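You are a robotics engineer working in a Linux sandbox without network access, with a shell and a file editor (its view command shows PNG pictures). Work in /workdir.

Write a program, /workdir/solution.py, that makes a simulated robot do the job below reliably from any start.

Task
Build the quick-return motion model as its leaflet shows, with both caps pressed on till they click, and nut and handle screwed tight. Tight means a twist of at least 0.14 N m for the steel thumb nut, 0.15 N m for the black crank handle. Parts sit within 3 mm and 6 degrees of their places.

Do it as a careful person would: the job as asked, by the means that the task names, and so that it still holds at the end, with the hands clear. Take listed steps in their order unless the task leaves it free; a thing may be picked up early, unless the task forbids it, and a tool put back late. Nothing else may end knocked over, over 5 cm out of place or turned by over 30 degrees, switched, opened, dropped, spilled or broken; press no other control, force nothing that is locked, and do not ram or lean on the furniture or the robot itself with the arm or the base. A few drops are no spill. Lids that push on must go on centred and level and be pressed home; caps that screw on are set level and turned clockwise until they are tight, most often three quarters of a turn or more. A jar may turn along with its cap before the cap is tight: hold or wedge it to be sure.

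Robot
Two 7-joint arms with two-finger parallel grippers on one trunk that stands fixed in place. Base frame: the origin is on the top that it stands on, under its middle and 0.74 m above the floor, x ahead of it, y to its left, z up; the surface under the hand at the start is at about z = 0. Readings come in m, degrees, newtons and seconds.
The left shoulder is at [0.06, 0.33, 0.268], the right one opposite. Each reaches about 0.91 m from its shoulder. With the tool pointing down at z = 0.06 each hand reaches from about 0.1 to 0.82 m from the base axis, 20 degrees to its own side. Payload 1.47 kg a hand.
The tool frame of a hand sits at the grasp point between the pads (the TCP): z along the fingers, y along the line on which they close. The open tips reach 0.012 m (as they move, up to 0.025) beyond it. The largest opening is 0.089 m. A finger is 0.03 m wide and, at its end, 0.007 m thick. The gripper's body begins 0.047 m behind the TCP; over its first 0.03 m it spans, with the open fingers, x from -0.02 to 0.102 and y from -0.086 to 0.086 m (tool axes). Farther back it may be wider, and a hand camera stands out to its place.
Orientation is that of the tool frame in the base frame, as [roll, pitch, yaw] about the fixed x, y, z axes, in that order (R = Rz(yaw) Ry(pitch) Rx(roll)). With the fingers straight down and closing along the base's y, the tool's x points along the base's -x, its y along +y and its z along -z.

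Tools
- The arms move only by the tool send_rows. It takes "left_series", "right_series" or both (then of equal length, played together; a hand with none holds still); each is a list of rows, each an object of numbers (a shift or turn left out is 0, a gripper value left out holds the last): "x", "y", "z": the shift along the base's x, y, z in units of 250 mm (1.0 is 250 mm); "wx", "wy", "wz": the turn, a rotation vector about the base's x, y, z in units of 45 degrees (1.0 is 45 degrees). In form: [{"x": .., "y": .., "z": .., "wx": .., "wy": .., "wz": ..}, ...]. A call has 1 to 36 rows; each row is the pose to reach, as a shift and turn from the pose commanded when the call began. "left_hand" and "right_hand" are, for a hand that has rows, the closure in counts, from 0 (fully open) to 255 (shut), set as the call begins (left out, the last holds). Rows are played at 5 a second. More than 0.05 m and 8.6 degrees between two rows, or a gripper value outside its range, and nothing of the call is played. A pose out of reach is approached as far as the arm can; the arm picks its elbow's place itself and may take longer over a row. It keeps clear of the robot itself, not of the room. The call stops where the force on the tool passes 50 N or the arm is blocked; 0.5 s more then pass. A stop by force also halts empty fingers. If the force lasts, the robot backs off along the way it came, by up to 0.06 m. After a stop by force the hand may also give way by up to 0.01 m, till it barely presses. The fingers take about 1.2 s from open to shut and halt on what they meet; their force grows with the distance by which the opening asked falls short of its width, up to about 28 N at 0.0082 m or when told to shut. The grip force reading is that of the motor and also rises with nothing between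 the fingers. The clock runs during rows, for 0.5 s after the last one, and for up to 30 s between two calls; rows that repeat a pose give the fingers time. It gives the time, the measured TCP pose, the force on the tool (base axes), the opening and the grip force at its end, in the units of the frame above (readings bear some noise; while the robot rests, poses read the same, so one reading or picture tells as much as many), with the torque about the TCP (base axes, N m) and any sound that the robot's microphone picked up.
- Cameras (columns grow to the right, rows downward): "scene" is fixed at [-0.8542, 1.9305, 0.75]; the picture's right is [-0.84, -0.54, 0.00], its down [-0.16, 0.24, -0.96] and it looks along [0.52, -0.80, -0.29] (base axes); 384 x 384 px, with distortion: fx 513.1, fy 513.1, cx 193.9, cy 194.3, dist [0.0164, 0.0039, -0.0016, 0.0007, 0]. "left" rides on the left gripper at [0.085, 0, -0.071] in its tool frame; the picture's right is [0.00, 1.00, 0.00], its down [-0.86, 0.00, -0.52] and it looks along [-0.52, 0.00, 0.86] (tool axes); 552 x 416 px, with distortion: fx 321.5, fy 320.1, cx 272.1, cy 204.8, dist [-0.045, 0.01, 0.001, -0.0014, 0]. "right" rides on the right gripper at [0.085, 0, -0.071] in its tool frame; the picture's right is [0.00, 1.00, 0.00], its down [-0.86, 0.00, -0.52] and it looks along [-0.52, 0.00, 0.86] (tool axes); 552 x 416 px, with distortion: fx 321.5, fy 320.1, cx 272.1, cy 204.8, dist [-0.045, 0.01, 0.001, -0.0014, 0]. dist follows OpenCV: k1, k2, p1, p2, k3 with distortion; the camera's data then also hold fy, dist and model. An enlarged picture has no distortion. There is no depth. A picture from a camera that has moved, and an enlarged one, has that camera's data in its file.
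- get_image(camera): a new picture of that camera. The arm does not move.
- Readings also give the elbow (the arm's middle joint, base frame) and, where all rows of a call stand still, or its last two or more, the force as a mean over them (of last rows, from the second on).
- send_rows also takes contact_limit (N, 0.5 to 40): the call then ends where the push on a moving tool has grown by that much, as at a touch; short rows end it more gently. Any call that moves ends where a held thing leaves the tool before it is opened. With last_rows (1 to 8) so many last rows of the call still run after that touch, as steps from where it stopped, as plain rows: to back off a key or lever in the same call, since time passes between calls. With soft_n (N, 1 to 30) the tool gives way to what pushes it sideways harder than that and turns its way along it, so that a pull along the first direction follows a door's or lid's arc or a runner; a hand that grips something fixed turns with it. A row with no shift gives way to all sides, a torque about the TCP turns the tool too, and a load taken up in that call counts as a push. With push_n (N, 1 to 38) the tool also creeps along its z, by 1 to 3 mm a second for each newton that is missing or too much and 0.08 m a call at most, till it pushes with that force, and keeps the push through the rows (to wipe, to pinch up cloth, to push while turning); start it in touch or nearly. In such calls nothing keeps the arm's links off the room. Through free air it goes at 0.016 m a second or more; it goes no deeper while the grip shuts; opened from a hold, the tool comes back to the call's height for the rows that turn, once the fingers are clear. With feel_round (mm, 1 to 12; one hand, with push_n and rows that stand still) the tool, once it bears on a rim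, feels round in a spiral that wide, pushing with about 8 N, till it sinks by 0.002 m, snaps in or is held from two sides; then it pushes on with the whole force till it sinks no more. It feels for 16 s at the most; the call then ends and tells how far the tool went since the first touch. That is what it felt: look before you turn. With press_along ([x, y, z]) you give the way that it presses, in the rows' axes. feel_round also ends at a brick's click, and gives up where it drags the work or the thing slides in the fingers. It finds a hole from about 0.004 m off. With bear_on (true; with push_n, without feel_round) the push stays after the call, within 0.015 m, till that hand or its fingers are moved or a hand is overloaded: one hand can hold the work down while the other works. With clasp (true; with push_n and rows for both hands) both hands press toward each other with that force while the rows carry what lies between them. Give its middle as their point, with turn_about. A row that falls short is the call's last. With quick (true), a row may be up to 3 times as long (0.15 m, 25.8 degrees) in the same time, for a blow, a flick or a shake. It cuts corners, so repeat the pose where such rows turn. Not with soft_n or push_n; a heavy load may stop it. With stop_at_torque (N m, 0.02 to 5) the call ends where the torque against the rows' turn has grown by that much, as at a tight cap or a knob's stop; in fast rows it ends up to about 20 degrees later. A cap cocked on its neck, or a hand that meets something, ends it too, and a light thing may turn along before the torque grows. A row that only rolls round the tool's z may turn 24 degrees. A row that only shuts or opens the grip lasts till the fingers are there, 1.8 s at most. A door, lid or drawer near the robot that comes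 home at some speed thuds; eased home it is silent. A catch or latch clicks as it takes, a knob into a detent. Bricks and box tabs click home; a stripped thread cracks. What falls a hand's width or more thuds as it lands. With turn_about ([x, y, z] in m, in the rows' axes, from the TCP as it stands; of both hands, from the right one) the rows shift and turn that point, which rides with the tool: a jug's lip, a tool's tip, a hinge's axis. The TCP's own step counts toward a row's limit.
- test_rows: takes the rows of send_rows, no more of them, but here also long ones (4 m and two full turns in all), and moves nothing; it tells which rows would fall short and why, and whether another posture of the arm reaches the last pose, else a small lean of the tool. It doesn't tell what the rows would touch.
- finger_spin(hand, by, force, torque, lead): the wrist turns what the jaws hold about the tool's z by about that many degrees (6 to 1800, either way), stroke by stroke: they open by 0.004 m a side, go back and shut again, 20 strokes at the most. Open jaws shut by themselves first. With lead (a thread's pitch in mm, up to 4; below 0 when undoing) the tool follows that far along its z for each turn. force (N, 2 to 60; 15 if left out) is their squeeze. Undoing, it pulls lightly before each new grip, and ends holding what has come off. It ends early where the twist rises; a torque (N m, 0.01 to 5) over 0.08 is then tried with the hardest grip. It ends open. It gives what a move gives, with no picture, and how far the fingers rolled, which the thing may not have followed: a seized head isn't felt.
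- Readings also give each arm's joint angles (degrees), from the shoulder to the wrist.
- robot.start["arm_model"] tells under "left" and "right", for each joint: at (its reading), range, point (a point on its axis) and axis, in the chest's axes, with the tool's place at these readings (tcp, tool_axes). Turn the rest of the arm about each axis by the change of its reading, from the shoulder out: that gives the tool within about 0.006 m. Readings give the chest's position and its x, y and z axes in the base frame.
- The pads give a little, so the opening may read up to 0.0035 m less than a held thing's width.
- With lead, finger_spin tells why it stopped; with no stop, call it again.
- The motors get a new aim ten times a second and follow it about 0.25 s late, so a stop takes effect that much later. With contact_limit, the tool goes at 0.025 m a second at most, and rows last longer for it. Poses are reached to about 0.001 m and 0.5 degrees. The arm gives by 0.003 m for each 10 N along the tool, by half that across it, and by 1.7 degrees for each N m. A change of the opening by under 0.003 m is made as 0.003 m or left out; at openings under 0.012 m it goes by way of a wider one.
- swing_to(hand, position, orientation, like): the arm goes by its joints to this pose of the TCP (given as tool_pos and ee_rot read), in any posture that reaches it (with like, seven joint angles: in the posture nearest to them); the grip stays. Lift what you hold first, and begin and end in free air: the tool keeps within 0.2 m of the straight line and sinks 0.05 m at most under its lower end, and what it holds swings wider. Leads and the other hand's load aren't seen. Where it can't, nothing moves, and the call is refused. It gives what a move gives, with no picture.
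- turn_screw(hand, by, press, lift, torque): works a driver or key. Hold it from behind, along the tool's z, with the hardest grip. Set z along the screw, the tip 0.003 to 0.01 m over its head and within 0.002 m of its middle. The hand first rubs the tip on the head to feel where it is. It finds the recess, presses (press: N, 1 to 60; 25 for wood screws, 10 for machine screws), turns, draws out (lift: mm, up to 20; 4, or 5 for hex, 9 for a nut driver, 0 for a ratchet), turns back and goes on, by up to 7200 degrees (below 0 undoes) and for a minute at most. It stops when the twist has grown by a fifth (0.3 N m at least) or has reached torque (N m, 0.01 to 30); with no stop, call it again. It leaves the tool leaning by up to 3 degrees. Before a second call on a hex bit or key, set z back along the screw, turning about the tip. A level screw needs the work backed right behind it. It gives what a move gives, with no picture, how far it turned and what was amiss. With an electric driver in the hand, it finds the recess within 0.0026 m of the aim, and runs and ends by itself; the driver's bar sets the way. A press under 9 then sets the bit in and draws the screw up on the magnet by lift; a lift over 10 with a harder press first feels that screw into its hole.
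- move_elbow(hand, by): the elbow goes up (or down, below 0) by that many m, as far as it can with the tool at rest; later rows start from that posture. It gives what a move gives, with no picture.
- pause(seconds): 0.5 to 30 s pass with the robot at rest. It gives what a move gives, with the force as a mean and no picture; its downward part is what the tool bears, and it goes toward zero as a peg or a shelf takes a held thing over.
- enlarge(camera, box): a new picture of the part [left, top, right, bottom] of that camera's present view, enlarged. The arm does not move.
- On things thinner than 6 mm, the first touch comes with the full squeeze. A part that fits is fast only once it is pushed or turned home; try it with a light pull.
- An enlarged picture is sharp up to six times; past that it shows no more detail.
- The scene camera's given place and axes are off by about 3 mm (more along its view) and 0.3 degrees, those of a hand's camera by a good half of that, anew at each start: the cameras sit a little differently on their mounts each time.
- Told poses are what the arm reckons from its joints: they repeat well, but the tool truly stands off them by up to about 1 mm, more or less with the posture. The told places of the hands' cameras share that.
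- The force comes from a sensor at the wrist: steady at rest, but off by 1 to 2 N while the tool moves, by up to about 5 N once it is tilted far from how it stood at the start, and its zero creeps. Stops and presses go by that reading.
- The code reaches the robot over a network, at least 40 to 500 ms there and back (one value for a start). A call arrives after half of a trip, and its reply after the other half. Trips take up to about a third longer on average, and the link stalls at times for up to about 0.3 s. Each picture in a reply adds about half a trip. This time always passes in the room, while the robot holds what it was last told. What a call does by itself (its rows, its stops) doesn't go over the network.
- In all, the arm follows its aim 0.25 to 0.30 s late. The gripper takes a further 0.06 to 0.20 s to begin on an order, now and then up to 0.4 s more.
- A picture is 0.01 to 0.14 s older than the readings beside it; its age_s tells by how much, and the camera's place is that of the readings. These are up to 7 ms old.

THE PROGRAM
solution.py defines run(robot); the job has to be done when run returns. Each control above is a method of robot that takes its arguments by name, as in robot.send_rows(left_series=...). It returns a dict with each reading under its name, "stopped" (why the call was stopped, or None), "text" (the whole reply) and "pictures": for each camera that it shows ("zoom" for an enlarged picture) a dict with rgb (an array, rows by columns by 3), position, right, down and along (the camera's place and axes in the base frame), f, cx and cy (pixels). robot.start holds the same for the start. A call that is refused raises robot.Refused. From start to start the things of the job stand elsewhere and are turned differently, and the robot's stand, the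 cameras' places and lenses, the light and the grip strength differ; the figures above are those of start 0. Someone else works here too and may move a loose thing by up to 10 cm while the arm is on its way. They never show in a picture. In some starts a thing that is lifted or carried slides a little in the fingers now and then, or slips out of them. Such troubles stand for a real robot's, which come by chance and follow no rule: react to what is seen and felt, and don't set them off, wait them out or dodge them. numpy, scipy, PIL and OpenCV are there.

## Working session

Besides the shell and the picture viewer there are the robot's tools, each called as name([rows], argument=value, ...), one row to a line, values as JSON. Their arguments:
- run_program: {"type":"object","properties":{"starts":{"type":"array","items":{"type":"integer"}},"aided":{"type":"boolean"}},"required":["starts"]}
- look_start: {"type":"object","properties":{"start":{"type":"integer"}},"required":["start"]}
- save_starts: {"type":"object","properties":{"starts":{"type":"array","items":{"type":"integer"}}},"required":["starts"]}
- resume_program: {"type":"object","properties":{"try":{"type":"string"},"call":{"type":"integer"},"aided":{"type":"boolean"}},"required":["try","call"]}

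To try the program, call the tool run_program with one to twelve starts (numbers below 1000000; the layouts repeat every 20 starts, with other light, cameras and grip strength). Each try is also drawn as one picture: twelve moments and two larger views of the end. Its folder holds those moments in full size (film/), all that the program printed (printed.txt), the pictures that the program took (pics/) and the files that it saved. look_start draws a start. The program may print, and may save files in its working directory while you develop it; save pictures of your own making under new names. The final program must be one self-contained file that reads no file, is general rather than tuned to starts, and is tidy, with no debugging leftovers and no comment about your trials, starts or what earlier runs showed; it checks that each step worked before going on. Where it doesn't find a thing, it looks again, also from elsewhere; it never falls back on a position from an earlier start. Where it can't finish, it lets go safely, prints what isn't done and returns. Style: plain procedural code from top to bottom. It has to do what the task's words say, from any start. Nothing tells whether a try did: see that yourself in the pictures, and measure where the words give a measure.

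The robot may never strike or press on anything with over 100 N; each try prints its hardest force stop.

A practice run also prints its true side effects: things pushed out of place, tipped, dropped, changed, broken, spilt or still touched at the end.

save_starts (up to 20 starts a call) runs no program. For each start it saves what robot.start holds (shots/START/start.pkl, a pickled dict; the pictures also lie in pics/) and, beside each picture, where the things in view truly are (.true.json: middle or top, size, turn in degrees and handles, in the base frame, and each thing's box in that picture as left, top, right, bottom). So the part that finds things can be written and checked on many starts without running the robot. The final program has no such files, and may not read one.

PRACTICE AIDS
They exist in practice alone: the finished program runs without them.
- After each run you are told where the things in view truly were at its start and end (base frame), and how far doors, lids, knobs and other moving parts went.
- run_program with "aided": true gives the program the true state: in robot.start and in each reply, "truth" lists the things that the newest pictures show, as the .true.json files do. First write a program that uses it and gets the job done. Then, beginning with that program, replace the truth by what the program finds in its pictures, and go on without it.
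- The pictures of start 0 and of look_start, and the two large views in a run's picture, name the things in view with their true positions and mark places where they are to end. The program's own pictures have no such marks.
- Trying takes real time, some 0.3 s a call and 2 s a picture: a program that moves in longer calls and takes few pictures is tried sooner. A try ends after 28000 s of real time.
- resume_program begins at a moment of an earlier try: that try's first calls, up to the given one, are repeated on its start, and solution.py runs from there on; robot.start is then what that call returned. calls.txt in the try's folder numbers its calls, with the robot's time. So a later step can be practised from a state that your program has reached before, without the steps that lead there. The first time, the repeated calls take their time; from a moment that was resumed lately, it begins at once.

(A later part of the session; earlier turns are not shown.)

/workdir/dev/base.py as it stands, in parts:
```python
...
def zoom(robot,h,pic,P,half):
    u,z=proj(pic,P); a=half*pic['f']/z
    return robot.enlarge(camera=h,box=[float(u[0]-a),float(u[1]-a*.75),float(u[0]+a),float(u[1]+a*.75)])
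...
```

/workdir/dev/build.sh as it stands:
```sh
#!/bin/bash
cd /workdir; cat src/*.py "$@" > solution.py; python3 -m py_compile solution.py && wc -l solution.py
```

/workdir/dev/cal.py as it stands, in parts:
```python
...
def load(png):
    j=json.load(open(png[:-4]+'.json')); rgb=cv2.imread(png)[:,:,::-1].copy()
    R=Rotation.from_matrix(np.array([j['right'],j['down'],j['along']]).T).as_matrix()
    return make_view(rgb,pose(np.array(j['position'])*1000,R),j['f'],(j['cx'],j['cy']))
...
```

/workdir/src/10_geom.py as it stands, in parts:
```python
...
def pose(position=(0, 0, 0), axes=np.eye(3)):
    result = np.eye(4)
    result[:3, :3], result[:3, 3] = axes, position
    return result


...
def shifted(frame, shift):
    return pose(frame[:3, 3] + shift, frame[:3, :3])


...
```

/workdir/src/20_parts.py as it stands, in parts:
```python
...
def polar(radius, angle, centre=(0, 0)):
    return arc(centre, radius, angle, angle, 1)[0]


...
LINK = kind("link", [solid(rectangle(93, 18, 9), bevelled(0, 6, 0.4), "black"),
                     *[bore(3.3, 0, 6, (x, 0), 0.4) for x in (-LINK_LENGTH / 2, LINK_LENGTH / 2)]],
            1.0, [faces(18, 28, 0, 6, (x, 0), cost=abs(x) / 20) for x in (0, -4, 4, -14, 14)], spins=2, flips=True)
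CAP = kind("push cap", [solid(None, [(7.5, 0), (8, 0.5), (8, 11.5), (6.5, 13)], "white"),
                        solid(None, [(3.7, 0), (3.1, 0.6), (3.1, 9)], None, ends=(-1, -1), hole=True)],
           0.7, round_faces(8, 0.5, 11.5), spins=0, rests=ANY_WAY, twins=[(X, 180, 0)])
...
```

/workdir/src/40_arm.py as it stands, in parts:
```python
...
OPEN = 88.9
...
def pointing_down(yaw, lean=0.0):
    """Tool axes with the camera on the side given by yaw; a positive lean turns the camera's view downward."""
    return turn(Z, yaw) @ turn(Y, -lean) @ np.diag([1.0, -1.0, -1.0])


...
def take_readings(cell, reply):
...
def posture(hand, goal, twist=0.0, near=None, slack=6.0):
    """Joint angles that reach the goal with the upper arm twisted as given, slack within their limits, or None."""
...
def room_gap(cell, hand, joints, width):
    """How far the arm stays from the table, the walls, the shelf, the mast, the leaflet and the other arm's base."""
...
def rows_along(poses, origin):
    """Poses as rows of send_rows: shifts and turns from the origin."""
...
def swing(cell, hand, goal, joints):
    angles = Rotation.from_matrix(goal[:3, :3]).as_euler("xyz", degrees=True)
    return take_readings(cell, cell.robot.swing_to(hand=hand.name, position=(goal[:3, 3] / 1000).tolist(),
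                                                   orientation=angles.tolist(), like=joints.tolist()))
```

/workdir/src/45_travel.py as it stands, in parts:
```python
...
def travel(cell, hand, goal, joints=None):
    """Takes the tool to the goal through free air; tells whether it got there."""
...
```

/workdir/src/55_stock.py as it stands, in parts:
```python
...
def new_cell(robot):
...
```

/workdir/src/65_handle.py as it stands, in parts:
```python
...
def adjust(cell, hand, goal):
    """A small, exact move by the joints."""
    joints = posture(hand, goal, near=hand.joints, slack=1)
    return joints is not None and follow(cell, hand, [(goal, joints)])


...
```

View /workdir/v/a.png

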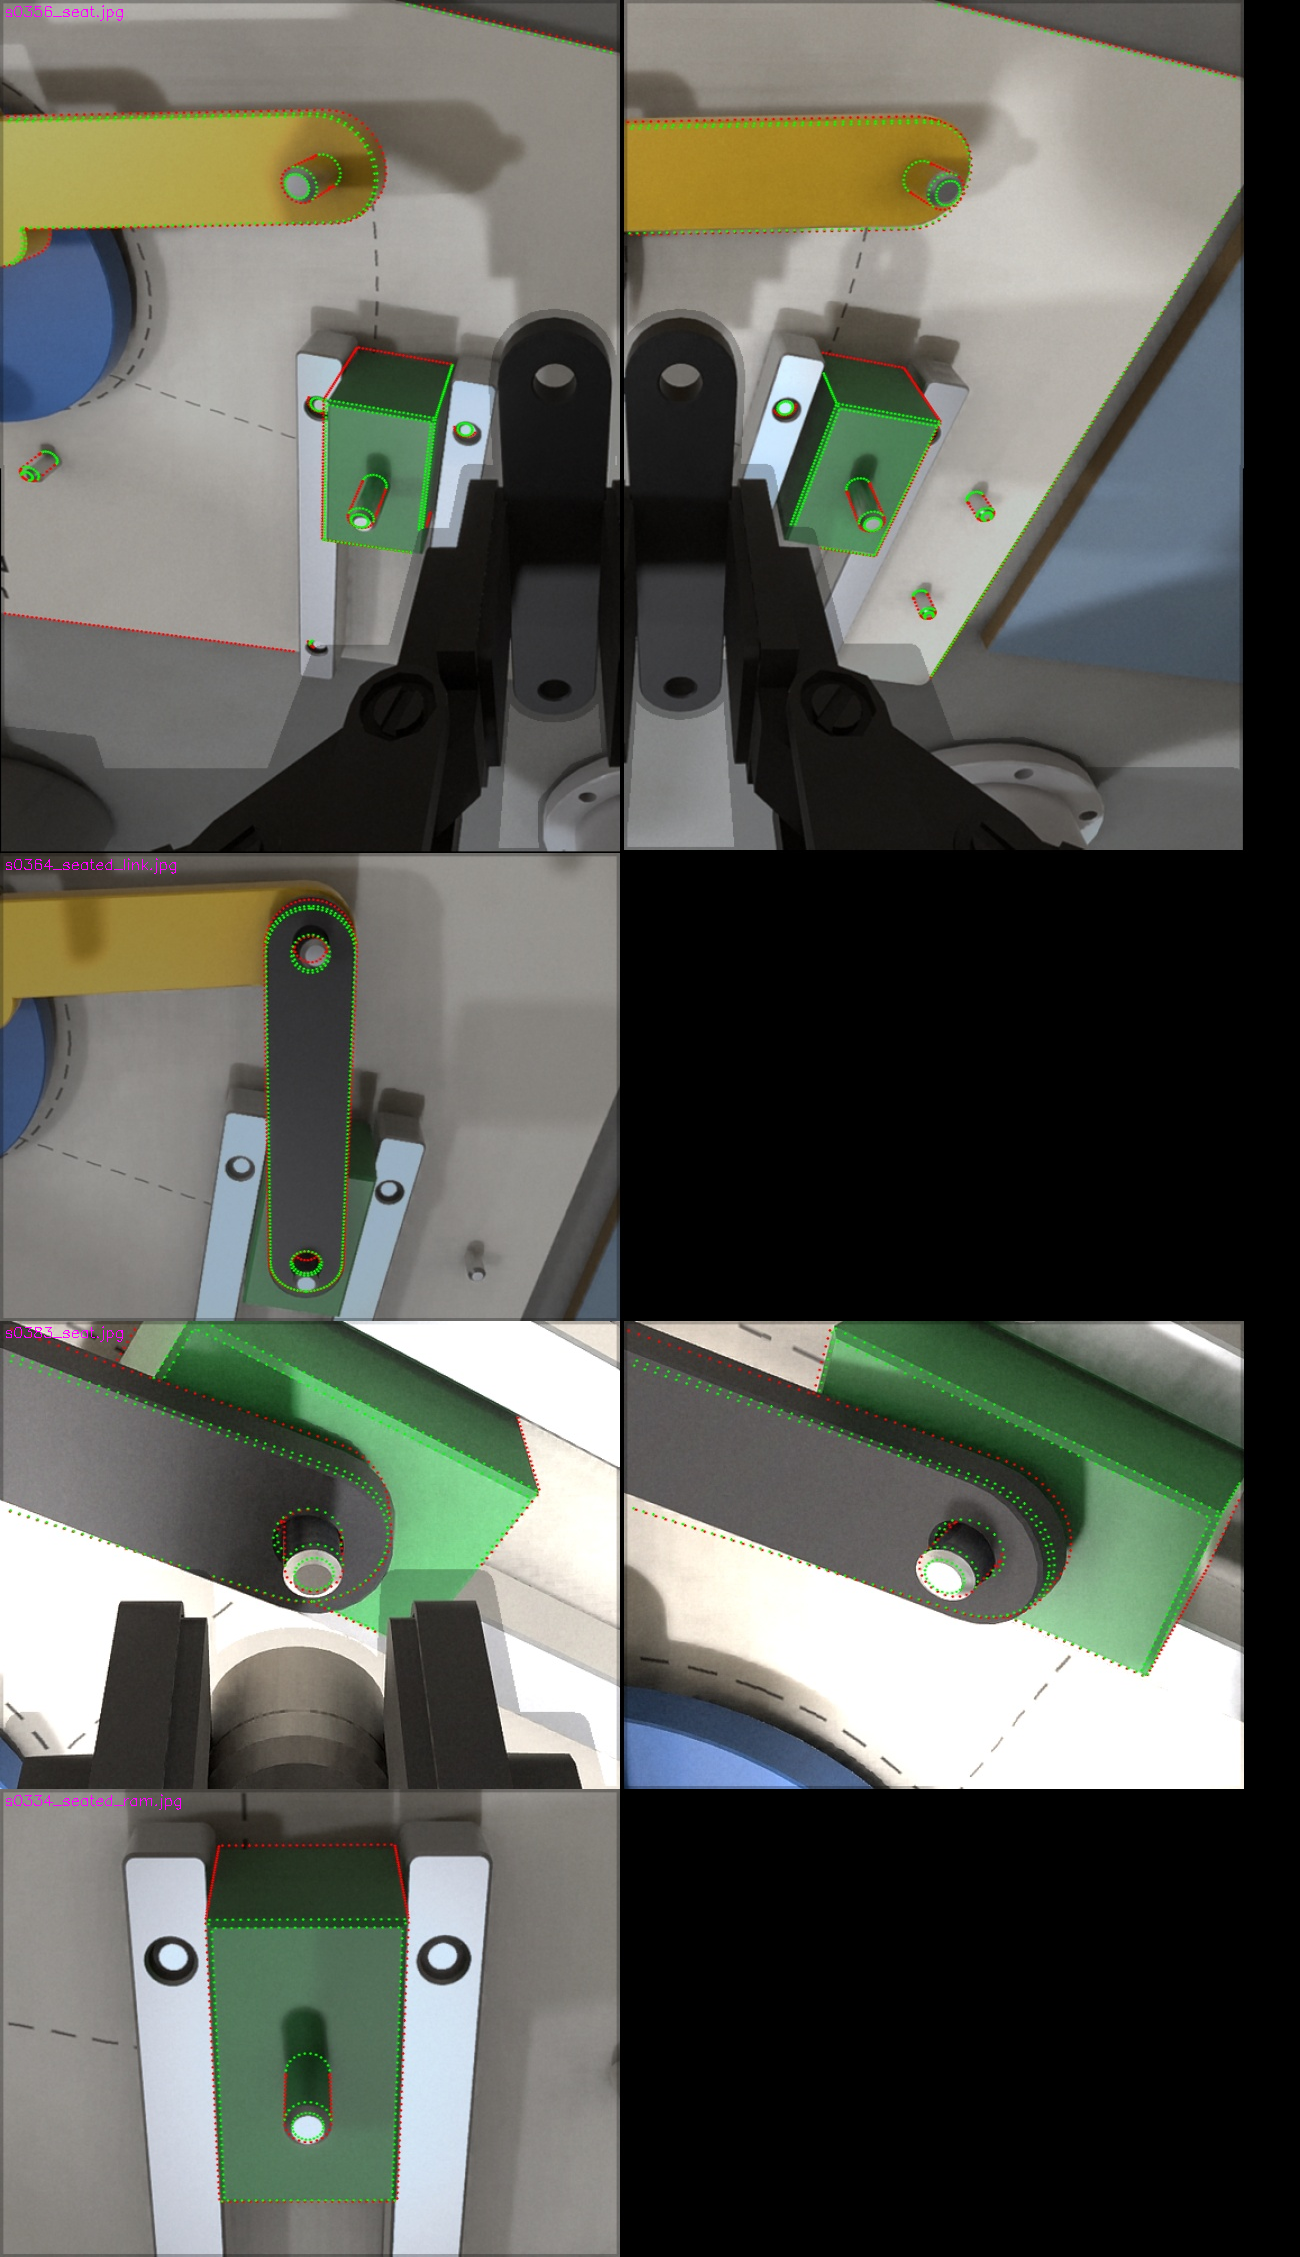

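```bash
cd /workdir && cat > /tmp/t.py <<'EOF'
import pickle,glob,sys
for s in (15,9,16,4):
    for f in sorted(glob.glob('/workdir/runs/022_start%d/k*seated_[rl][ai][mn]*.pkl'%s)):
        d=pickle.load(open(f,'rb'))
        print(s,f[-20:],[(t['name'][-8:],t['centre'][2],t.get('tilt')) for t in d['truth'] if t['name'][-4:] in (' arm','link','heel','lock',' ram')])
print([t for t in d['truth'] if t['name'][-4:] in (' arm','link')])
EOF
python3 /tmp/t.py; ls runs/004_start0/pics | head -30; for s in 15 9 16 4; do echo == $s; cut -c1-200 runs/022_start$s/log.txt | grep -v "joints allow" | awk '/STEP ram 0/{exit} 1' | grep -v "adjust True\|advance left\|  load \|contact_limit" ; done
```

```text
15 k0334_seated_ram.pkl [('nk wheel', 0.038, 0), ('tted arm', 0.048, 0), ('de block', 0.042, 0), ('reen ram', 0.038, 0), ('ack link', 0.021, 0)]
15 0364_seated_link.pkl [('nk wheel', 0.038, 0), ('tted arm', 0.049, 5), ('de block', 0.042, 0), ('reen ram', 0.038, 0), ('ack link', 0.046, 8)]
9 k0311_seated_ram.pkl [('nk wheel', 0.038, 0), ('tted arm', 0.048, 0), ('de block', 0.042, 0), ('reen ram', 0.038, 0), ('ack link', 0.021, 0)]
9 0337_seated_link.pkl [('nk wheel', 0.038, 0), ('tted arm', 0.05, 12), ('de block', 0.042, 0), ('reen ram', 0.038, 0), ('ack link', 0.047, 5)]
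16 k0374_seated_ram.pkl [('nk wheel', 0.038, 0), ('tted arm', 0.048, 0), ('de block', 0.042, 0), ('reen ram', 0.038, 0), ('ack link', 0.021, 0)]
16 0403_seated_link.pkl [('nk wheel', 0.038, 0), ('tted arm', 0.05, 11), ('de block', 0.042, 0), ('reen ram', 0.038, 0), ('ack link', 0.047, 4)]
4 k0325_seated_ram.pkl [('nk wheel', 0.038, 0), ('tted arm', 0.048, 0), ('de block', 0.042, 0), ('reen ram', 0.038, 0), ('ack link', 0.021, 0)]
4 0354_seated_link.pkl [('nk wheel', 0.038, 0), ('tted arm', 0.05, 12), ('de block', 0.042, 0), ('reen ram', 0.038, 0), ('ack link', 0.047, 5)]
[{'name': 'yellow slotted arm', 'centre': [0.378, -0.006, 0.05], 'size': [0.225, 0.035, 0.023], 'yaw': -76.0, 'tilt': 12, 'foot_top_z': [0.015, 0.084]}, {'name': 'black link', 'centre': [0.365, -0.112, 0.047], 'size': [0.093, 0.018, 0.006], 'yaw': 12.0, 'tilt': 5, 'foot_top_z': [0.04, 0.054]}]
000_left.json
000_left.png
000_right.json
000_right.png
000_scene.json
000_scene.png
003_zoom.json
003_zoom.png
004_zoom.json
004_zoom.png
005_zoom.json
005_zoom.png
006_zoom.json
006_zoom.png
009_zoom.json
009_zoom.png
011_right.json
011_right.png
012_zoom.json
012_zoom.png
013_zoom.json
013_zoom.png
014_zoom.json
014_zoom.png
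015_zoom.json
015_zoom.png
016_zoom.json
016_zoom.png
017_zoom.json
017_zoom.png
== 15
  64   42 stock True cpu 45 board [278.7 -99.7   0.1] -90.3 leaf [532.  -89.7] [array([-0.7, -1.2,  4.1]), array([-1.3, -0.1,  1.5])]
  64   42 STEP crank wheel 0
  70   79  inspect crank wheel True [247.1 251.6  27.7] s0.59 err [ 0.1 -0.4  0.7] tilt 0/0 cpu 1.2
  70   79  plan right cost 1.70 open +18 pitch 0 lean 0 yaw 22 at [11.   0.   8.5] cpu 0.5
  73   87  pick False w 88.8/24.0
  80   97  inspect crank wheel False [247.1 251.6  27.7] s0.00 err [ -6.9 -47.4   0.7] tilt 0/0 cpu 2.4
  93  111  inspect crank wheel True [254.4 299.5  27.6] s0.56 err [0.4 0.5 0.6] tilt 0/0 cpu 1.4
  93  111  plan right cost 1.87 open +18 pitch 0 lean 0 yaw 20 at [11.   0.   8.5] cpu 0.6
 105  131  pick True w 24.0/24.0
 109  138   seat True board e0.68 d[ 0.2 -0.4 -0.1] cpu 0.1
 114  147   slide_on True short 0 height -0.7 goal z 54.5 err [ 0.  -0.5  0.1] tilt 0/0
 118  152  seated True e0.63 d [-0.2 -0.2 -0. ] truth vs seat err [ 0.  -0.5  0.1] tilt 0/0
 118  152 STEP timing pin 0
 122  157  inspect timing pin True [488.  318.2  26.1] s0.81 err [-1.   0.2  0.1] tilt 0/0 cpu 1.1
 122  157  plan left cost 0.74 open +18 pitch 0 lean 0 yaw 2 at [ 0.   0.  18.5] cpu 1.3
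 132  174  pick True w 15.6/16.0
 137  182   seat True board e0.68 d[-1.1  0.5 -0.5] wheel e0.71 d[-0.6  0.4 -0.6] cpu 0.2
 144  194   slide_on True short 1 height -1.5 goal z 52.2 err [-1.   0.2  0. ] tilt 0/0
 148  199  seated True e0.85 d [-0.2  0.4  0. ] truth vs seat err [-1.   0.2 -1. ] tilt 0/0
 148  199 STEP slotted arm 0
 158  206  inspect slotted arm True [400.1 393.2  19.3] s0.66 err [ 0.1  0.2 -0.7] tilt 0/0 cpu 2.7
 158  206  plan left cost 1.44 open +18 pitch 0 lean 0 yaw -3 at [100.    0.    2.5] cpu 0.3
 170  225  pick True w 34.8/35.0
 176  230   seat True board e0.58 d[-0.2  0.9 -0.5] wheel e0.69 d[-0.1  0.5 -0.2] cpu 0.2
 181  240   slide_on True short 0 height 0.6 goal z 63.7 err [-0.9  0.4 -0.7] tilt 0/0
 186  245  seated True e0.58 d [-0.6  0.2  0. ] truth vs seat err [ 0.1  0.4 -0.7] tilt 0/0
 186  245 STEP slide block 0
 190  250  inspect slide block True [460.1 247.5  11.7] s0.64 err [-0.9 -0.5 -1.3] tilt 0/0 cpu 1.0
 190  250  plan left cost 1.73 open +18 pitch 0 lean 0 yaw -49 at [0.  0.  3.5] cpu 1.7
 200  268  pick True w 20.0/20.0
 207  283  put_down True [449.7 -99.2  82. ] lean 0
 212  290  inspect slide block True [451.2 -99.    4.5] s0.62 err [-0.8 -0.  -0.5] tilt 0/0 cpu 1.0
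 212  290  plan right cost 3.72 open +18 pitch 15 lean 15 yaw 42 at [9.1 0.  5.9] cpu 3.1
 222  309  pick True w 20.0/20.0
 226  314   seat True board e0.59 d[ 1.  -0.4 -0.1] wheel e0.55 d[ 0.9  0.1 -0.1] d arm e0.64 d[ 0.8 -1.  -0.3] cpu 0.2
 231  324    . send_rows {'push_n': 3, 'press_along': [0, 0, -1], 'stop_at_torque': 0.08} | stopped in row 6 (right hand): the torque grew by the amount asked; the commanded pose is now the measured o
 232  327    . send_rows {'push_n': 4, 'press_along': [0, 0, -1]} |  {} z 67.6 F [-0.3, -2.0, 5.8] M [0.01, 0.14, 0.1] w 20.0 yaw 11.8
 232  327   slide_on True short 4 height -2.4 goal z 66.0 err [-1.  -0.5 -1.1] tilt 0/0
 236  332  seated True e0.77 d [-1.2 -0.3  0. ] truth vs seat err [ 0.  -0.5 -1.1] tilt 0/0
 236  332 STEP guide rail 0
 242  337  inspect guide rail True [ 396.4 -363.5   14.7] s0.57 err [ 0.4  0.5 -0.3] tilt 0/0 cpu 2.0
 242  337  plan right cost 1.67 open +18 pitch 0 lean 0 yaw -86 at [-18.    0.    2.5] cpu 0.4
 254  356  pick True w 12.0/12.0
 255  356    REFUSED swing_to it found no way there; nothing moved
 257  358    REFUSED swing_to it found no way there; nothing moved
 257  358   TRAVEL FAILED right [ 397.1 -381.6  139. ] -> [ 234.8 -208.4   75.3] lean 0 yaw -1
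 263  362   seat True board e0.58 d[ 0.1 -0.8  0.5] cpu 0.1
 268  371   slide_on True short 0 height 0.3 goal z 43.9 err [-0.8 -0.2 -0.7] tilt 0/0
 272  376  seated True e0.52 d [ 0.2  0.1 -0. ] truth vs seat err [ 0.2 -0.2 -0.7] tilt 0/0
 272  376 STEP guide rail 1
 278  382  inspect guide rail True [ 239.  -395.6   15.6] s0.47 err [0.  0.4 0.6] tilt 0/0 cpu 2.1
 278  382  plan right cost 1.54 open +18 pitch 0 lean 0 yaw -11 at [-36.   0.   1.] cpu 0.4
 289  403  pick True w 12.0/12.0
 293  406    REFUSED swing_to it found no way there; nothing moved
 295  408    REFUSED swing_to it found no way there; nothing moved
 295  408   TRAVEL FAILED right [ 228.5 -158.   137. ] -> [ 252.  -273.3   73.9] lean 0 yaw -1
 298  410   seat True board e0.63 d[ 0.  -0.   0.1] cpu 0.2
 302  418   slide_on True short 0 height 1.8 goal z 41.7 err [ 0.1 -0.3 -1.7] tilt 0/1
 306  422  seated True e0.58 d [-0.2  0.3 -0. ] truth vs seat err [ 0.1 -0.3 -0.7] tilt 0/0
== 9
  64   52 stock True cpu 45 board [ 311.9 -190.     0. ] -90.0 leaf [ 536.1 -202. ] [array([ 0. , -0.9,  1.6]), array([-1.8, -1.2,  0.5])]
  64   52 STEP crank wheel 0
  71   92  inspect crank wheel True [190.7  96.4  26.1] s0.63 err [-0.3  0.4 -0.9] tilt 10/10 cpu 1.3
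  71   92  plan right cost 1.55 open +18 pitch 0 lean 10 yaw 32 at [11.   0.   8.5] cpu 0.3
  83  113  pick True w 24.0/24.0
  87  122   seat True board e0.66 d[-0.6 -0.1 -0.5] cpu 0.1
  92  132   slide_on True short 0 height 0.0 goal z 52.8 err [ 0.2 -0.  -0.4] tilt 0/0
  96  137  seated True e0.67 d [-0.2 -0.2  0. ] truth vs seat err [ 0.2 -0.  -0.4] tilt 0/0
  96  137 STEP timing pin 0
 101  147  inspect timing pin True [403.9  33.5  25.7] s0.77 err [-0.1  0.5 -0.3] tilt 0/0 cpu 1.2
 101  147  plan right cost 0.75 open +18 pitch 0 lean 0 yaw 47 at [ 0.   0.  18.5] cpu 1.7
 112  170  pick True w 15.6/16.0
 116  175   seat True board e0.60 d[-0.2  0.1  0.2] wheel e0.61 d[-0.4  0.2 -0.2] cpu 0.1
 122  186   slide_on True short 1 height -0.9 goal z 52.0 err [-0.   0.   0.3] tilt 0/0
 126  191  seated True e0.85 d [-0.  -0.1  0. ] truth vs seat err [-0.   0.  -0.7] tilt 0/0
 126  191 STEP slotted arm 0
 136  198  inspect slotted arm True [379.9 188.   19.2] s0.67 err [-0.1 -0.  -0.8] tilt 0/0 cpu 2.7
 136  198  plan left cost 1.85 open +18 pitch 0 lean 0 yaw -71 at [116.    0.    1.5] cpu 0.4
 148  220  pick True w 34.8/35.0
 155  228   seat True board e0.58 d[-0.7  0.7 -0.2] wheel e0.66 d[ 0.2  0.4 -0.1] cpu 0.2
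 160  240   slide_on True short 0 height -0.1 goal z 63.3 err [-0.3  0.7 -1. ] tilt 0/0
 165  246  seated True e0.61 d [-0.   0.1  0. ] truth vs seat err [-0.3  0.7 -0. ] tilt 0/0
 165  246 STEP slide block 0
 170  255  inspect slide block True [406.1  -3.7  13. ] s0.67 err [ 0.1  0.3 -0. ] tilt 0/0 cpu 1.0
 170  255  plan right cost 3.82 open +18 pitch 15 lean 15 yaw 105 at [0.  9.3 4.9] cpu 5.6
 180  279  pick True w 20.0/20.0
 187  294  put_down True [368.  136.7  88.9] lean 10
 192  302  inspect slide block True [369.8 139.5  12.7] s0.60 err [-0.2 -0.5 -0.3] tilt 0/0 cpu 1.1
 192  302  plan right cost 3.69 open +18 pitch 15 lean 15 yaw 57 at [9.1 0.  5.9] cpu 3.1
 203  325  pick True w 20.0/20.0
 207  330   seat True board e0.64 d[ 0.9 -0.2 -0.1] wheel e0.69 d[-0.2 -0.7 -0.2] d arm e0.60 d[ 0.  -0.9 -0.4] cpu 0.2
 211  340   slide_on True short 3 height -1.5 goal z 66.6 err [-0.4 -0.1 -2.4] tilt 0/0
 215  345  seated True e0.77 d [0.  0.4 0. ] truth vs seat err [-0.4 -0.1 -0.4] tilt 0/0
 215  345 STEP guide rail 0
 221  351  inspect guide rail True [ 356.3 -400.9   14.7] s0.57 err [ 0.3  0.1 -0.3] tilt 0/0 cpu 1.8
 221  351  plan right cost 0.87 open +18 pitch 0 lean 0 yaw -27 at [0.  0.  2.5] cpu 0.3
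 233  370  pick True w 12.1/12.0
 239  376   seat True board e0.64 d[-0.1 -0.5  0. ] cpu 0.1
 244  386   slide_on True short 0 height -0.2 goal z 43.8 err [ 0.1 -0.3 -0.3] tilt 0/0
 249  391  seated True e0.53 d [-0.1  0.2  0. ] truth vs seat err [ 0.1 -0.3 -0.3] tilt 0/0
 249  391 STEP guide rail 1
 255  398  inspect guide rail True [ 387.6 -640.5   14.4] s0.63 err [0.6 0.5 0.4] tilt 7/7 cpu 1.8
 255  398  plan right cost 1.21 open +18 pitch 0 lean 7 yaw -108 at [0.  0.  2.5] cpu 0.2
 267  418  pick True w 12.1/12.0
 273  424   seat True board e0.63 d[-0.   0.2  0.2] cpu 0.1
 278  434   slide_on True short 0 height 0.0 goal z 44.3 err [ 0.1 -0.1 -0.1] tilt 0/0
 283  439  seated True e0.53 d [ 0.4 -0.3 -0. ] truth vs seat err [ 0.1 -0.1 -0.1] tilt 0/0
== 16
  64   52 stock True cpu 45 board [285.7 -89.    0.3] -85.0 leaf [533. -89.] [array([ 1.1, -0.6,  1. ]), array([-1.5, -2.8,  1.7])]
  64   52 STEP crank wheel 0
  70   90  inspect crank wheel True [264.2 163.2  26.9] s0.62 err [ 0.2  0.2 -0.1] tilt 0/0 cpu 1.0
  70   90  plan left cost 0.93 open +18 pitch 0 lean 0 yaw 0 at [11.   0.   8.5] cpu 0.1
  80  109  pick True w 24.0/24.0
  84  114   seat True board e0.72 d[-1.1  0.3 -0.6] cpu 0.1
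  88  124   slide_on True short 0 height -0.0 goal z 52.6 err [ 0.   0.1 -0.4] tilt 0/0
  92  129  seated True e0.73 d [ 0.1 -0.3 -0.1] truth vs seat err [ 0.   0.1 -0.4] tilt 0/0
  92  129 STEP timing pin 0
  96  134  inspect timing pin True [189.2 111.9  17.9] s0.78 err [ 0.2 -0.1 -0.1] tilt 0/0 cpu 1.2
  96  134  plan right cost 0.67 open +18 pitch 0 lean 0 yaw 71 at [ 0.   0.  18.5] cpu 1.7
 107  156  pick True w 15.7/16.0
 111  161   seat True board e0.53 d[0.1 0.2 0.3] wheel e0.65 d[0.5 0.5 0.7] cpu 0.1
 117  172   slide_on True short 3 height -1.0 goal z 51.3 err [ 0.2 -0.6 -1.6] tilt 0/0
 121  177  seated True e0.83 d [-0.2 -0.2  0.1] truth vs seat err [ 0.2  0.4 -0.6] tilt 0/0
 121  177 STEP slotted arm 0
 131  184  inspect slotted arm True [434.6 255.5  19.1] s0.71 err [ 0.6  0.5 -0.9] tilt 0/0 cpu 2.7
 131  184  plan left cost 1.51 open +18 pitch 0 lean 0 yaw 27 at [100.    0.    2.5] cpu 0.4
 143  205  pick True w 34.7/35.0
 150  214   seat True board e0.67 d[ 0.   0.2 -0.2] wheel e0.69 d[-0.6 -0.1 -0.8] cpu 0.2
 155  226   slide_on True short 0 height 0.1 goal z 64.4 err [0.7 0.3 0. ] tilt 0/0
 160  232  seated True e0.62 d [-0.6 -0.2 -0. ] truth vs seat err [0.7 0.3 0. ] tilt 0/0
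 160  232 STEP slide block 0
 164  237  inspect slide block True [498.8 164.8  13. ] s0.62 err [-0.2 -0.2 -0. ] tilt 0/0 cpu 0.9
 164  237  plan left cost 4.00 open +18 pitch 15 lean 15 yaw -62 at [-0.  -9.1  5.9] cpu 2.8
 174  257  pick True w 20.0/20.0
 178  264   seat True board e0.56 d[ 0.1 -0.3 -0. ] wheel e0.72 d[-0.2 -0.5  0.2] d arm e0.64 d[-0.2 -0.8  0.2] cpu 0.2
 183  281    . send_rows {'push_n': 10, 'feel_round': 3, 'press_along': [0, 0, -1]} | stopped in row 1 (left hand): it sank and bears again, or is held from two sides; the commanded pose is now th {'t
 183  281   slide_on True short 3 height -3.0 goal z 67.8 err [-1.3  0.3 -0.3] tilt 0/1
 187  287  seated True e0.76 d [ 0.2 -0.6  0. ] truth vs seat err [-0.3  0.3 -0.3] tilt 0/0
 187  287 STEP guide rail 0
 195  293  inspect guide rail True [ 504.7 -461.3   16.4] s0.60 err [ 0.7 -0.3  1.4] tilt 0/0 cpu 2.3
 195  293  plan right cost 1.11 open +18 pitch 0 lean 0 yaw 39 at [0.  0.  2.5] cpu 0.2
 207  314  pick True w 12.0/12.0
 214  323   seat True board e0.54 d[-0.5  1.1  0.3] cpu 0.1
 220  338    . send_rows {'push_n': 10, 'feel_round': 3, 'press_along': [0, 0, -1]} | stopped in row 1 (right hand): it sank and bears again, or is held from two sides; the commanded pose is now t {'t
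 220  338   slide_on True short 0 height -0.0 goal z 44.1 err [-0.4  2.1  0.1] tilt 0/0
 225  343  seated True e0.55 d [ 0.5 -1.2 -0. ] truth vs seat err [-0.4  2.1  0.1] tilt 0/0
 225  343 STEP guide rail 1
 231  349  inspect guide rail True [ 284.9 -304.8   15.3] s0.63 err [0.9 0.2 0.3] tilt 0/0 cpu 1.7
 231  349  plan right cost 1.07 open +18 pitch 0 lean 0 yaw 0 at [0.  0.  3.5] cpu 0.2
 243  369  pick True w 12.0/12.0
 244  369    REFUSED swing_to it found no way there; nothing moved
 246  372    REFUSED swing_to it found no way there; nothing moved
 246  372   TRAVEL FAILED right [ 284.6 -305.4  139.7] -> [ 262.3 -238.6   77.7] lean 0 yaw 5
 247  373    . swing_to {'hand': 'right'} | stopped (right hand): the held thing left the tool; the commanded pose is now the measured one {} z 139.5 F [0.0, 0.4, 0.0] M [-0.05, -0.01, 0.0] w 0.0 yaw 
 252  376    REFUSED swing_to it found no way there; nothing moved
 254  379    REFUSED swing_to it found no way there; nothing moved
 254  379   TRAVEL FAILED right [ 254.1 -148.2  139.3] -> [ 237.4 -240.9   77.7] lean 0 yaw 5
 264  389  inspect guide rail False [ 262.5 -238.5   23.1] s0.00 err [-22.5  67.5   8.1] tilt 0/0 cpu 2.0
 277  404  inspect guide rail True [ 285.2 -305.8   15.7] s0.62 err [0.2 0.2 0.7] tilt 0/0 cpu 1.6
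 277  404  plan right cost 0.89 open +18 pitch 0 lean 0 yaw -1 at [0.  0.  2.5] cpu 0.2
 289  423  pick True w 12.0/12.0
 290  423    REFUSED swing_to it found no way there; nothing moved
 292  426    REFUSED swing_to it found no way there; nothing moved
 292  426   TRAVEL FAILED right [ 285.  -306.1  138.5] -> [ 262.3 -238.6   76.6] lean 0 yaw 5
 296  428    REFUSED swing_to it found no way there; nothing moved
 298  431    REFUSED swing_to it found no way there; nothing moved
 298  431   TRAVEL FAILED right [ 253.9 -148.9  138.4] -> [ 237.4 -240.9   76.6] lean 0 yaw 5
 301  433   seat True board e0.65 d[ 1.8 -1.3  0.2] cpu 0.1
 307  458    . send_rows {'push_n': 10, 'feel_round': 3, 'press_along': [0, 0, -1]} |  {'the right tool went since the first touch': '[-0.0014, -0.0027, -0.0019]'} z 42.9 F [-5.8, 11.3, 5.8] M [0.16, 
 307  458   slide_on True short 0 height -1.9 goal z 44.8 err [1.7 3.  0.3] tilt 0/0
 312  463  seated False e0.51 d [-1.5 -2.4 -2. ] truth vs seat err [1.7 3.  0.3] tilt 0/0
 318  468  inspect guide rail True [ 258.3 -197.7   23.6] s0.46 err [0.3 0.3 0.6] tilt 0/0 cpu 2.1
 318  468  plan right cost 0.72 open +18 pitch 0 lean 0 yaw 5 at [0. 0. 1.] cpu 0.2
 330  487  pick True w 12.0/12.0
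 336  493   seat True board e0.57 d[-1.3 -2.7  0.1] cpu 0.1
 341  502   slide_on True short 0 height 0.3 goal z 43.5 err [0.3 0.4 0.2] tilt 0/0
 346  507  seated True e0.56 d [ 0.4  0.1 -0. ] truth vs seat err [0.3 0.4 0.2] tilt 0/0
== 4
  36   24   TRAVEL FAILED right [ 342.9 -437.1  315.6] -> [ 253.5 -466.4  315.8] lean 31 yaw 0
  36   24   TRAVEL FAILED left [343.3 110.  315.7] -> [ 253.5 -466.4  315.8] lean 31 yaw 0
  63   72  inspect double arrow True [ 305.4 -495.9   10.5] s0.45 err [ 0.4  0.1 -1.5] tilt 7/16 cpu 0.7
  63   72 stock True cpu 48 board [323.8 -36.4  -0.1] -88.1 leaf [537.  -36.4] [array([ 1.2, -1.7, -2. ]), array([-1. ,  0.5,  2.8])]
  63   72 STEP crank wheel 0
  69   79  inspect crank wheel True [189.5 212.4  25.9] s0.70 err [-0.5  0.4 -0.1] tilt 10/10 cpu 1.8
  69   79  plan left cost 2.36 open +18 pitch 15 lean 8 yaw -31 at [10.9  0.  12.5] cpu 1.6
  79   99  pick True w 24.1/24.0
  83  103   seat True board e0.72 d[-0.6  0.1  0.1] cpu 0.1
  87  111   slide_on True short 0 height -0.3 goal z 56.2 err [-0.7 -0.2 -0. ] tilt 0/0
  91  116  seated True e0.74 d [ 0.2 -0.1 -0.1] truth vs seat err [-0.7 -0.2 -0. ] tilt 0/0
  91  116 STEP timing pin 0
  95  120  inspect timing pin True [413.5 269.   25. ] s0.82 err [-0.5 -0.  -1. ] tilt 0/0 cpu 1.2
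  95  120  plan left cost 0.72 open +18 pitch 0 lean 0 yaw -4 at [ 0.   0.  18.5] cpu 1.4
 105  137  pick True w 16.1/16.0
 109  141   seat True board e0.67 d[-0.2  0.1 -0.3] wheel e0.73 d[-0.1  0.1 -0.1] cpu 0.1
 113  150   slide_on True short 2 height -1.4 goal z 51.6 err [-0.9 -0.2 -0.8] tilt 0/0
 117  155  seated True e0.84 d [ 0.4  0.1 -0. ] truth vs seat err [-0.9 -0.2 -0.8] tilt 0/0
 117  155 STEP slotted arm 0
 125  161  inspect slotted arm True [316.9 374.   25.4] s0.65 err [-0.1 -0.  -0.6] tilt 7/6 cpu 2.2
 125  161  plan left cost 1.05 open +18 pitch 0 lean 7 yaw 36 at [100.    0.   -0.5] cpu 0.3
 137  179  pick True w 34.7/35.0
 143  184   seat True board e0.54 d[-0.3  1.  -0.7] wheel e0.69 d[-0.   0.5 -0.8] cpu 0.2
 148  195   slide_on True short 1 height -0.3 goal z 60.6 err [-0.8  0.4 -1.7] tilt 0/1
 153  199  seated True e0.57 d [-0.1  0.1  0. ] truth vs seat err [ 0.2  0.4 -0.7] tilt 0/0
 153  199 STEP slide block 0
 157  203  inspect slide block True [457.9 177.7  13.3] s0.63 err [-0.1 -0.3  0.3] tilt 0/0 cpu 0.9
 157  203  plan left cost 3.79 open +18 pitch 15 lean 15 yaw -11 at [-0.  -9.3  4.9] cpu 4.4
 167  223  pick True w 19.9/20.0
 174  236  put_down True [411.  216.4  88.3] lean 15
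 178  239  inspect slide block True [419.6 213.5  13.1] s0.66 err [-0.4 -0.5  0.1] tilt 0/0 cpu 0.9
 178  239  plan left cost 3.75 open +18 pitch 15 lean 15 yaw -18 at [-0.  -9.3  4.9] cpu 3.2
 188  257  pick True w 19.9/20.0
 192  262   seat True board e0.63 d[ 0.4 -0.6 -0. ] wheel e0.70 d[ 0.  -0.7 -0.1] d arm e0.60 d[ 0.  -1.  -0.1] cpu 0.2
 196  271   slide_on True short 4 height -1.8 goal z 66.2 err [-0.6 -0.9 -3. ] tilt 0/0
 200  275  seated True e0.79 d [-0.8  0.1  0. ] truth vs seat err [ 0.4  0.1 -1. ] tilt 0/0
 200  275 STEP guide rail 0
 206  283  inspect guide rail True [ 266.4 -400.4   14.5] s0.60 err [ 0.4  0.6 -0.5] tilt 0/0 cpu 1.9
 206  283  plan right cost 2.72 open +7 pitch 0 lean 0 yaw -1 at [18.   0.   2.5] cpu 1.7
 218  301  pick True w 11.9/12.0
 225  308   seat True board e0.60 d[-0.4 -0.7 -0. ] cpu 0.1
 230  317   slide_on True short 0 height -0.4 goal z 43.6 err [-1.  -0.2 -1. ] tilt 0/0
 234  322  seated True e0.54 d [ 0.1  0.6 -0. ] truth vs seat err [-1.  -0.2 -1. ] tilt 0/0
 234  322 STEP guide rail 1
 240  326  inspect guide rail True [ 487.6 -455.2   12.8] s0.61 err [-0.4  0.8 -2.2] tilt 0/0 cpu 1.8
 240  326  plan right cost 1.39 open +18 pitch 0 lean 0 yaw -95 at [0.  0.  3.5] cpu 0.1
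 252  344  pick True w 11.9/12.0
 258  349   seat True board e0.56 d[-0.6  0.3  0.5] cpu 0.1
 263  357   slide_on True short 0 height -1.0 goal z 44.3 err [-1.3  0.1 -0.4] tilt 0/0
 268  362  seated True e0.51 d [ 1.  0. -0.] truth vs seat err [-1.3  0.1 -0.4] tilt 0/0
```

```bash
cd /workdir && ls runs/003_start0/pics | grep png | tr '\n' ' '; python3 - <<'EOF'
import cv2,glob,numpy as np
fs=sorted(glob.glob('/workdir/runs/004_start0/pics/*zoom.png'))[:4]
print(fs)
ims=[cv2.imread(f) for f in fs]
cv2.imwrite('/workdir/v/a.png',np.vstack([np.hstack(ims[:2]),np.hstack(ims[2:4])]))
fs=sorted(glob.glob('/workdir/runs/003_start0/pics/*.png'))
ims=[cv2.resize(cv2.imread(f),(216,163)) for f in fs]
for f,i in zip(fs,ims): cv2.putText(i,f.split('/')[-1][:3],(2,14),0,0.5,(255,0,255),1)
while len(ims)%6: ims.append(ims[0]*0)
cv2.imwrite('/workdir/v/b.png',np.vstack([np.hstack(ims[i:i+6]) for i in range(0,len(ims),6)]))
EOF
```

```text
000_left.png 000_right.png 000_scene.png 003_right.png 004_zoom.png 005_zoom.png 006_zoom.png 009_right.png 010_zoom.png 011_zoom.png 012_zoom.png 014_right.png 015_zoom.png 016_zoom.png 017_zoom.png ['/workdir/runs/004_start0/pics/003_zoom.png', '/workdir/runs/004_start0/pics/004_zoom.png', '/workdir/runs/004_start0/pics/005_zoom.png', '/workdir/runs/004_start0/pics/006_zoom.png']
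```

View /workdir/v/b.png

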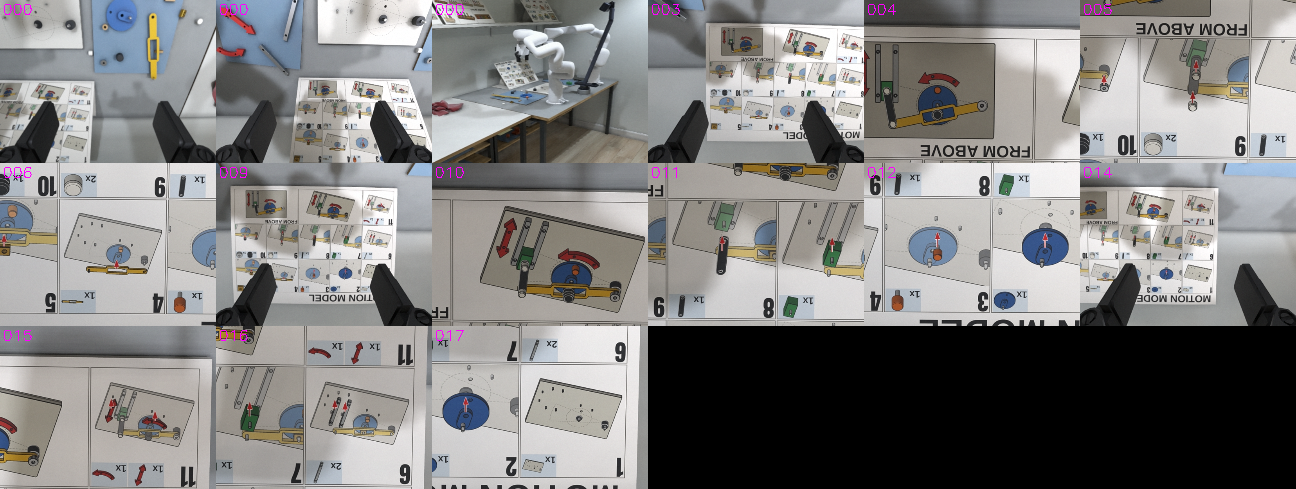

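```bash
cd /workdir && python3 - <<'EOF'
import cv2,glob,numpy as np
fs=['/workdir/runs/003_start0/pics/%s.png'%n for n in ('003_right','005_zoom','010_zoom','011_zoom')]
ims=[cv2.resize(cv2.imread(f),(552,416))[::-1,::-1] for f in fs]
cv2.imwrite('/workdir/v/a.png',np.vstack([np.hstack(ims[:2]),np.hstack(ims[2:4])]))
EOF
```

```text
(no output)
```

View /workdir/v/a.png

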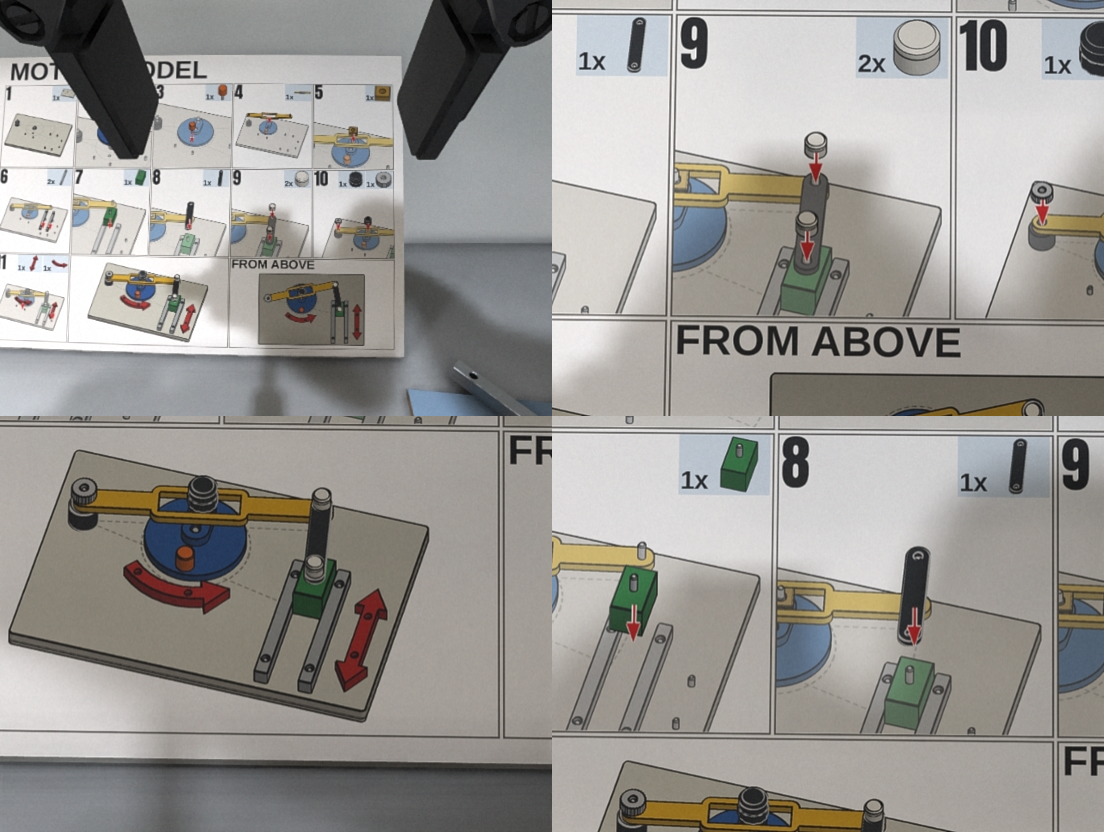

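```bash
cd /workdir
cat > dev/t_acc.py <<'EOF'

def run(robot):
    np.set_printoptions(precision=2,suppress=True,linewidth=200)
    cell=new_cell(robot); L=open('log.txt','w',buffering=1); h=cell.hands[1]
    print(h.limits.tolist(),file=L)
    def res(tag,g): print(tag,(h.tool[:3,3]-g[:3,3]),Rotation.from_matrix(h.tool[:3,:3]@g[:3,:3].T).as_rotvec(degrees=True),file=L)
    def rows(dz,n=1,rest=0,**o): take_readings(cell,robot.send_rows(right_series=[dict(z=dz*(i+1)/n/250) for i in range(n)]+[dict(z=dz/250)]*rest,**o))
    travel(cell,cell.hands[0],pose((350,500,320),pointing_down(20)))
    rng=np.random.default_rng(1)
    for k in range(5):
        g=pose((rng.uniform(280,400),rng.uniform(-250,50),130),pointing_down(rng.uniform(-40,60)))
        travel(cell,h,shifted(g,10*Z)); res('--- travel',shifted(g,10*Z))
        adjust(cell,h,g); res('adjust ',g)
        take_readings(cell,robot.pause(seconds=1)); res('pause  ',g)
        adjust(cell,h,g); res('again  ',g)
        c=shifted(g,g[:3,3]-h.tool[:3,3]); adjust(cell,h,c); res('correct',g)
        for i in range(4):
            rows(-5,5,contact_limit=5); res('rows   ',shifted(g,-5*(i+1)*Z))
        take_readings(cell,robot.pause(seconds=1)); res('pause  ',shifted(g,-20*Z))
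        for i in range(2):
            take_readings(cell,robot.send_rows(right_series=[dict(x=0.3/250)])); res('x+0.3  ',shifted(g,-20*Z))
    for z in (75,):
      for yaw in (0,90,-90):
        for r in (240,225,210,195,180,165,150,135):
            g=pose(h.points[0]*(1,1,0)+polar3(r,35,z),pointing_down(35+yaw)); j=posture(h,g)
            if j is None: print('no ik',r,file=L); continue
            if r==240: travel(cell,h,shifted(g,40*Z))
            t=robot.test_rows(right_series=rows_along([g],h.tool))['text']
            try: swing(cell,h,g,j); ok='swing ok'
            except robot.Refused as e: ok='REFUSED'
            print(z,yaw,r,j.round(),'gap %.0f'%room_gap(cell,h,j,OPEN),ok,t[:200].replace('\n',' / '),file=L)
def polar3(r,a,z): return np.r_[polar(r,a),z]
EOF
dev/build.sh dev/t_acc.py
```

```text
2050 solution.py
```

run_program(starts=[13])

```text
start 13: the program ran to its end; ended at 110 s after 70 calls; force stops 0; side effects: none; picture: runs/023_start13/film.png
truly, at the start (base frame, m): motion board middle [0.316, -0.043, 0.028], turned -87.0 degrees; blue crank wheel middle [0.187, 0.204, 0.026], turned -21.0 degrees; orange timing pin middle [0.481, 0.272, 0.026], turned -107.0 degrees; yellow slotted arm middle [0.25, 0.309, 0.02], turned 174.0 degrees; brass slide block middle [0.401, 0.36, 0.013], turned -69.0 degrees; guide rail middle [0.284, -0.255, 0.015], turned -90.0 degrees; guide rail middle [0.353, -0.469, 0.015], turned -85.0 degrees; green ram middle [0.247, -0.313, 0.03], turned -13.0 degrees; black link middle [0.271, -0.433, 0.021], turned 0.0 degrees; curved red arrow middle [0.355, -0.343, 0.014], turned -134.0 degrees; double red arrow middle [0.512, -0.325, 0.014], turned -8.0 degrees; white push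 cap middle [0.42, 0.181, 0.015], turned -107.0 degrees; white push cap middle [0.255, 0.309, 0.015], turned -102.0 degrees; steel thumb nut middle [0.525, 0.305, 0.009], turned -6.0 degrees; black crank handle middle [0.409, 0.274, 0.019], turned -52.0 degrees; motion model leaflet middle [0.626, -0.04, 0.133], turned -90.0 degrees
truly, at the end (base frame, m): motion board middle [0.316, -0.043, 0.028], turned -87.0 degrees; blue crank wheel middle [0.187, 0.204, 0.026], turned -21.0 degrees; orange timing pin middle [0.481, 0.272, 0.026], turned -107.0 degrees; yellow slotted arm middle [0.25, 0.309, 0.02], turned 174.0 degrees; brass slide block middle [0.401, 0.36, 0.013], turned -69.0 degrees; guide rail middle [0.284, -0.255, 0.015], turned -90.0 degrees; guide rail middle [0.353, -0.469, 0.015], turned -85.0 degrees; green ram middle [0.247, -0.313, 0.03], turned -13.0 degrees; black link middle [0.271, -0.433, 0.021], turned 0.0 degrees; curved red arrow middle [0.355, -0.343, 0.014], turned -134.0 degrees; double red arrow middle [0.512, -0.325, 0.014], turned -8.0 degrees; white push cap middle [0.42, 0.181, 0.015], turned -107.0 degrees; white push cap middle [0.255, 0.309, 0.015], turned -102.0 degrees; steel thumb nut middle [0.525, 0.305, 0.009], turned -6.0 degrees; black crank handle middle [0.409, 0.274, 0.019], turned -52.0 degrees; parts board middle [0.356, -0.355, 0.009], turned -90.0 degrees
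```

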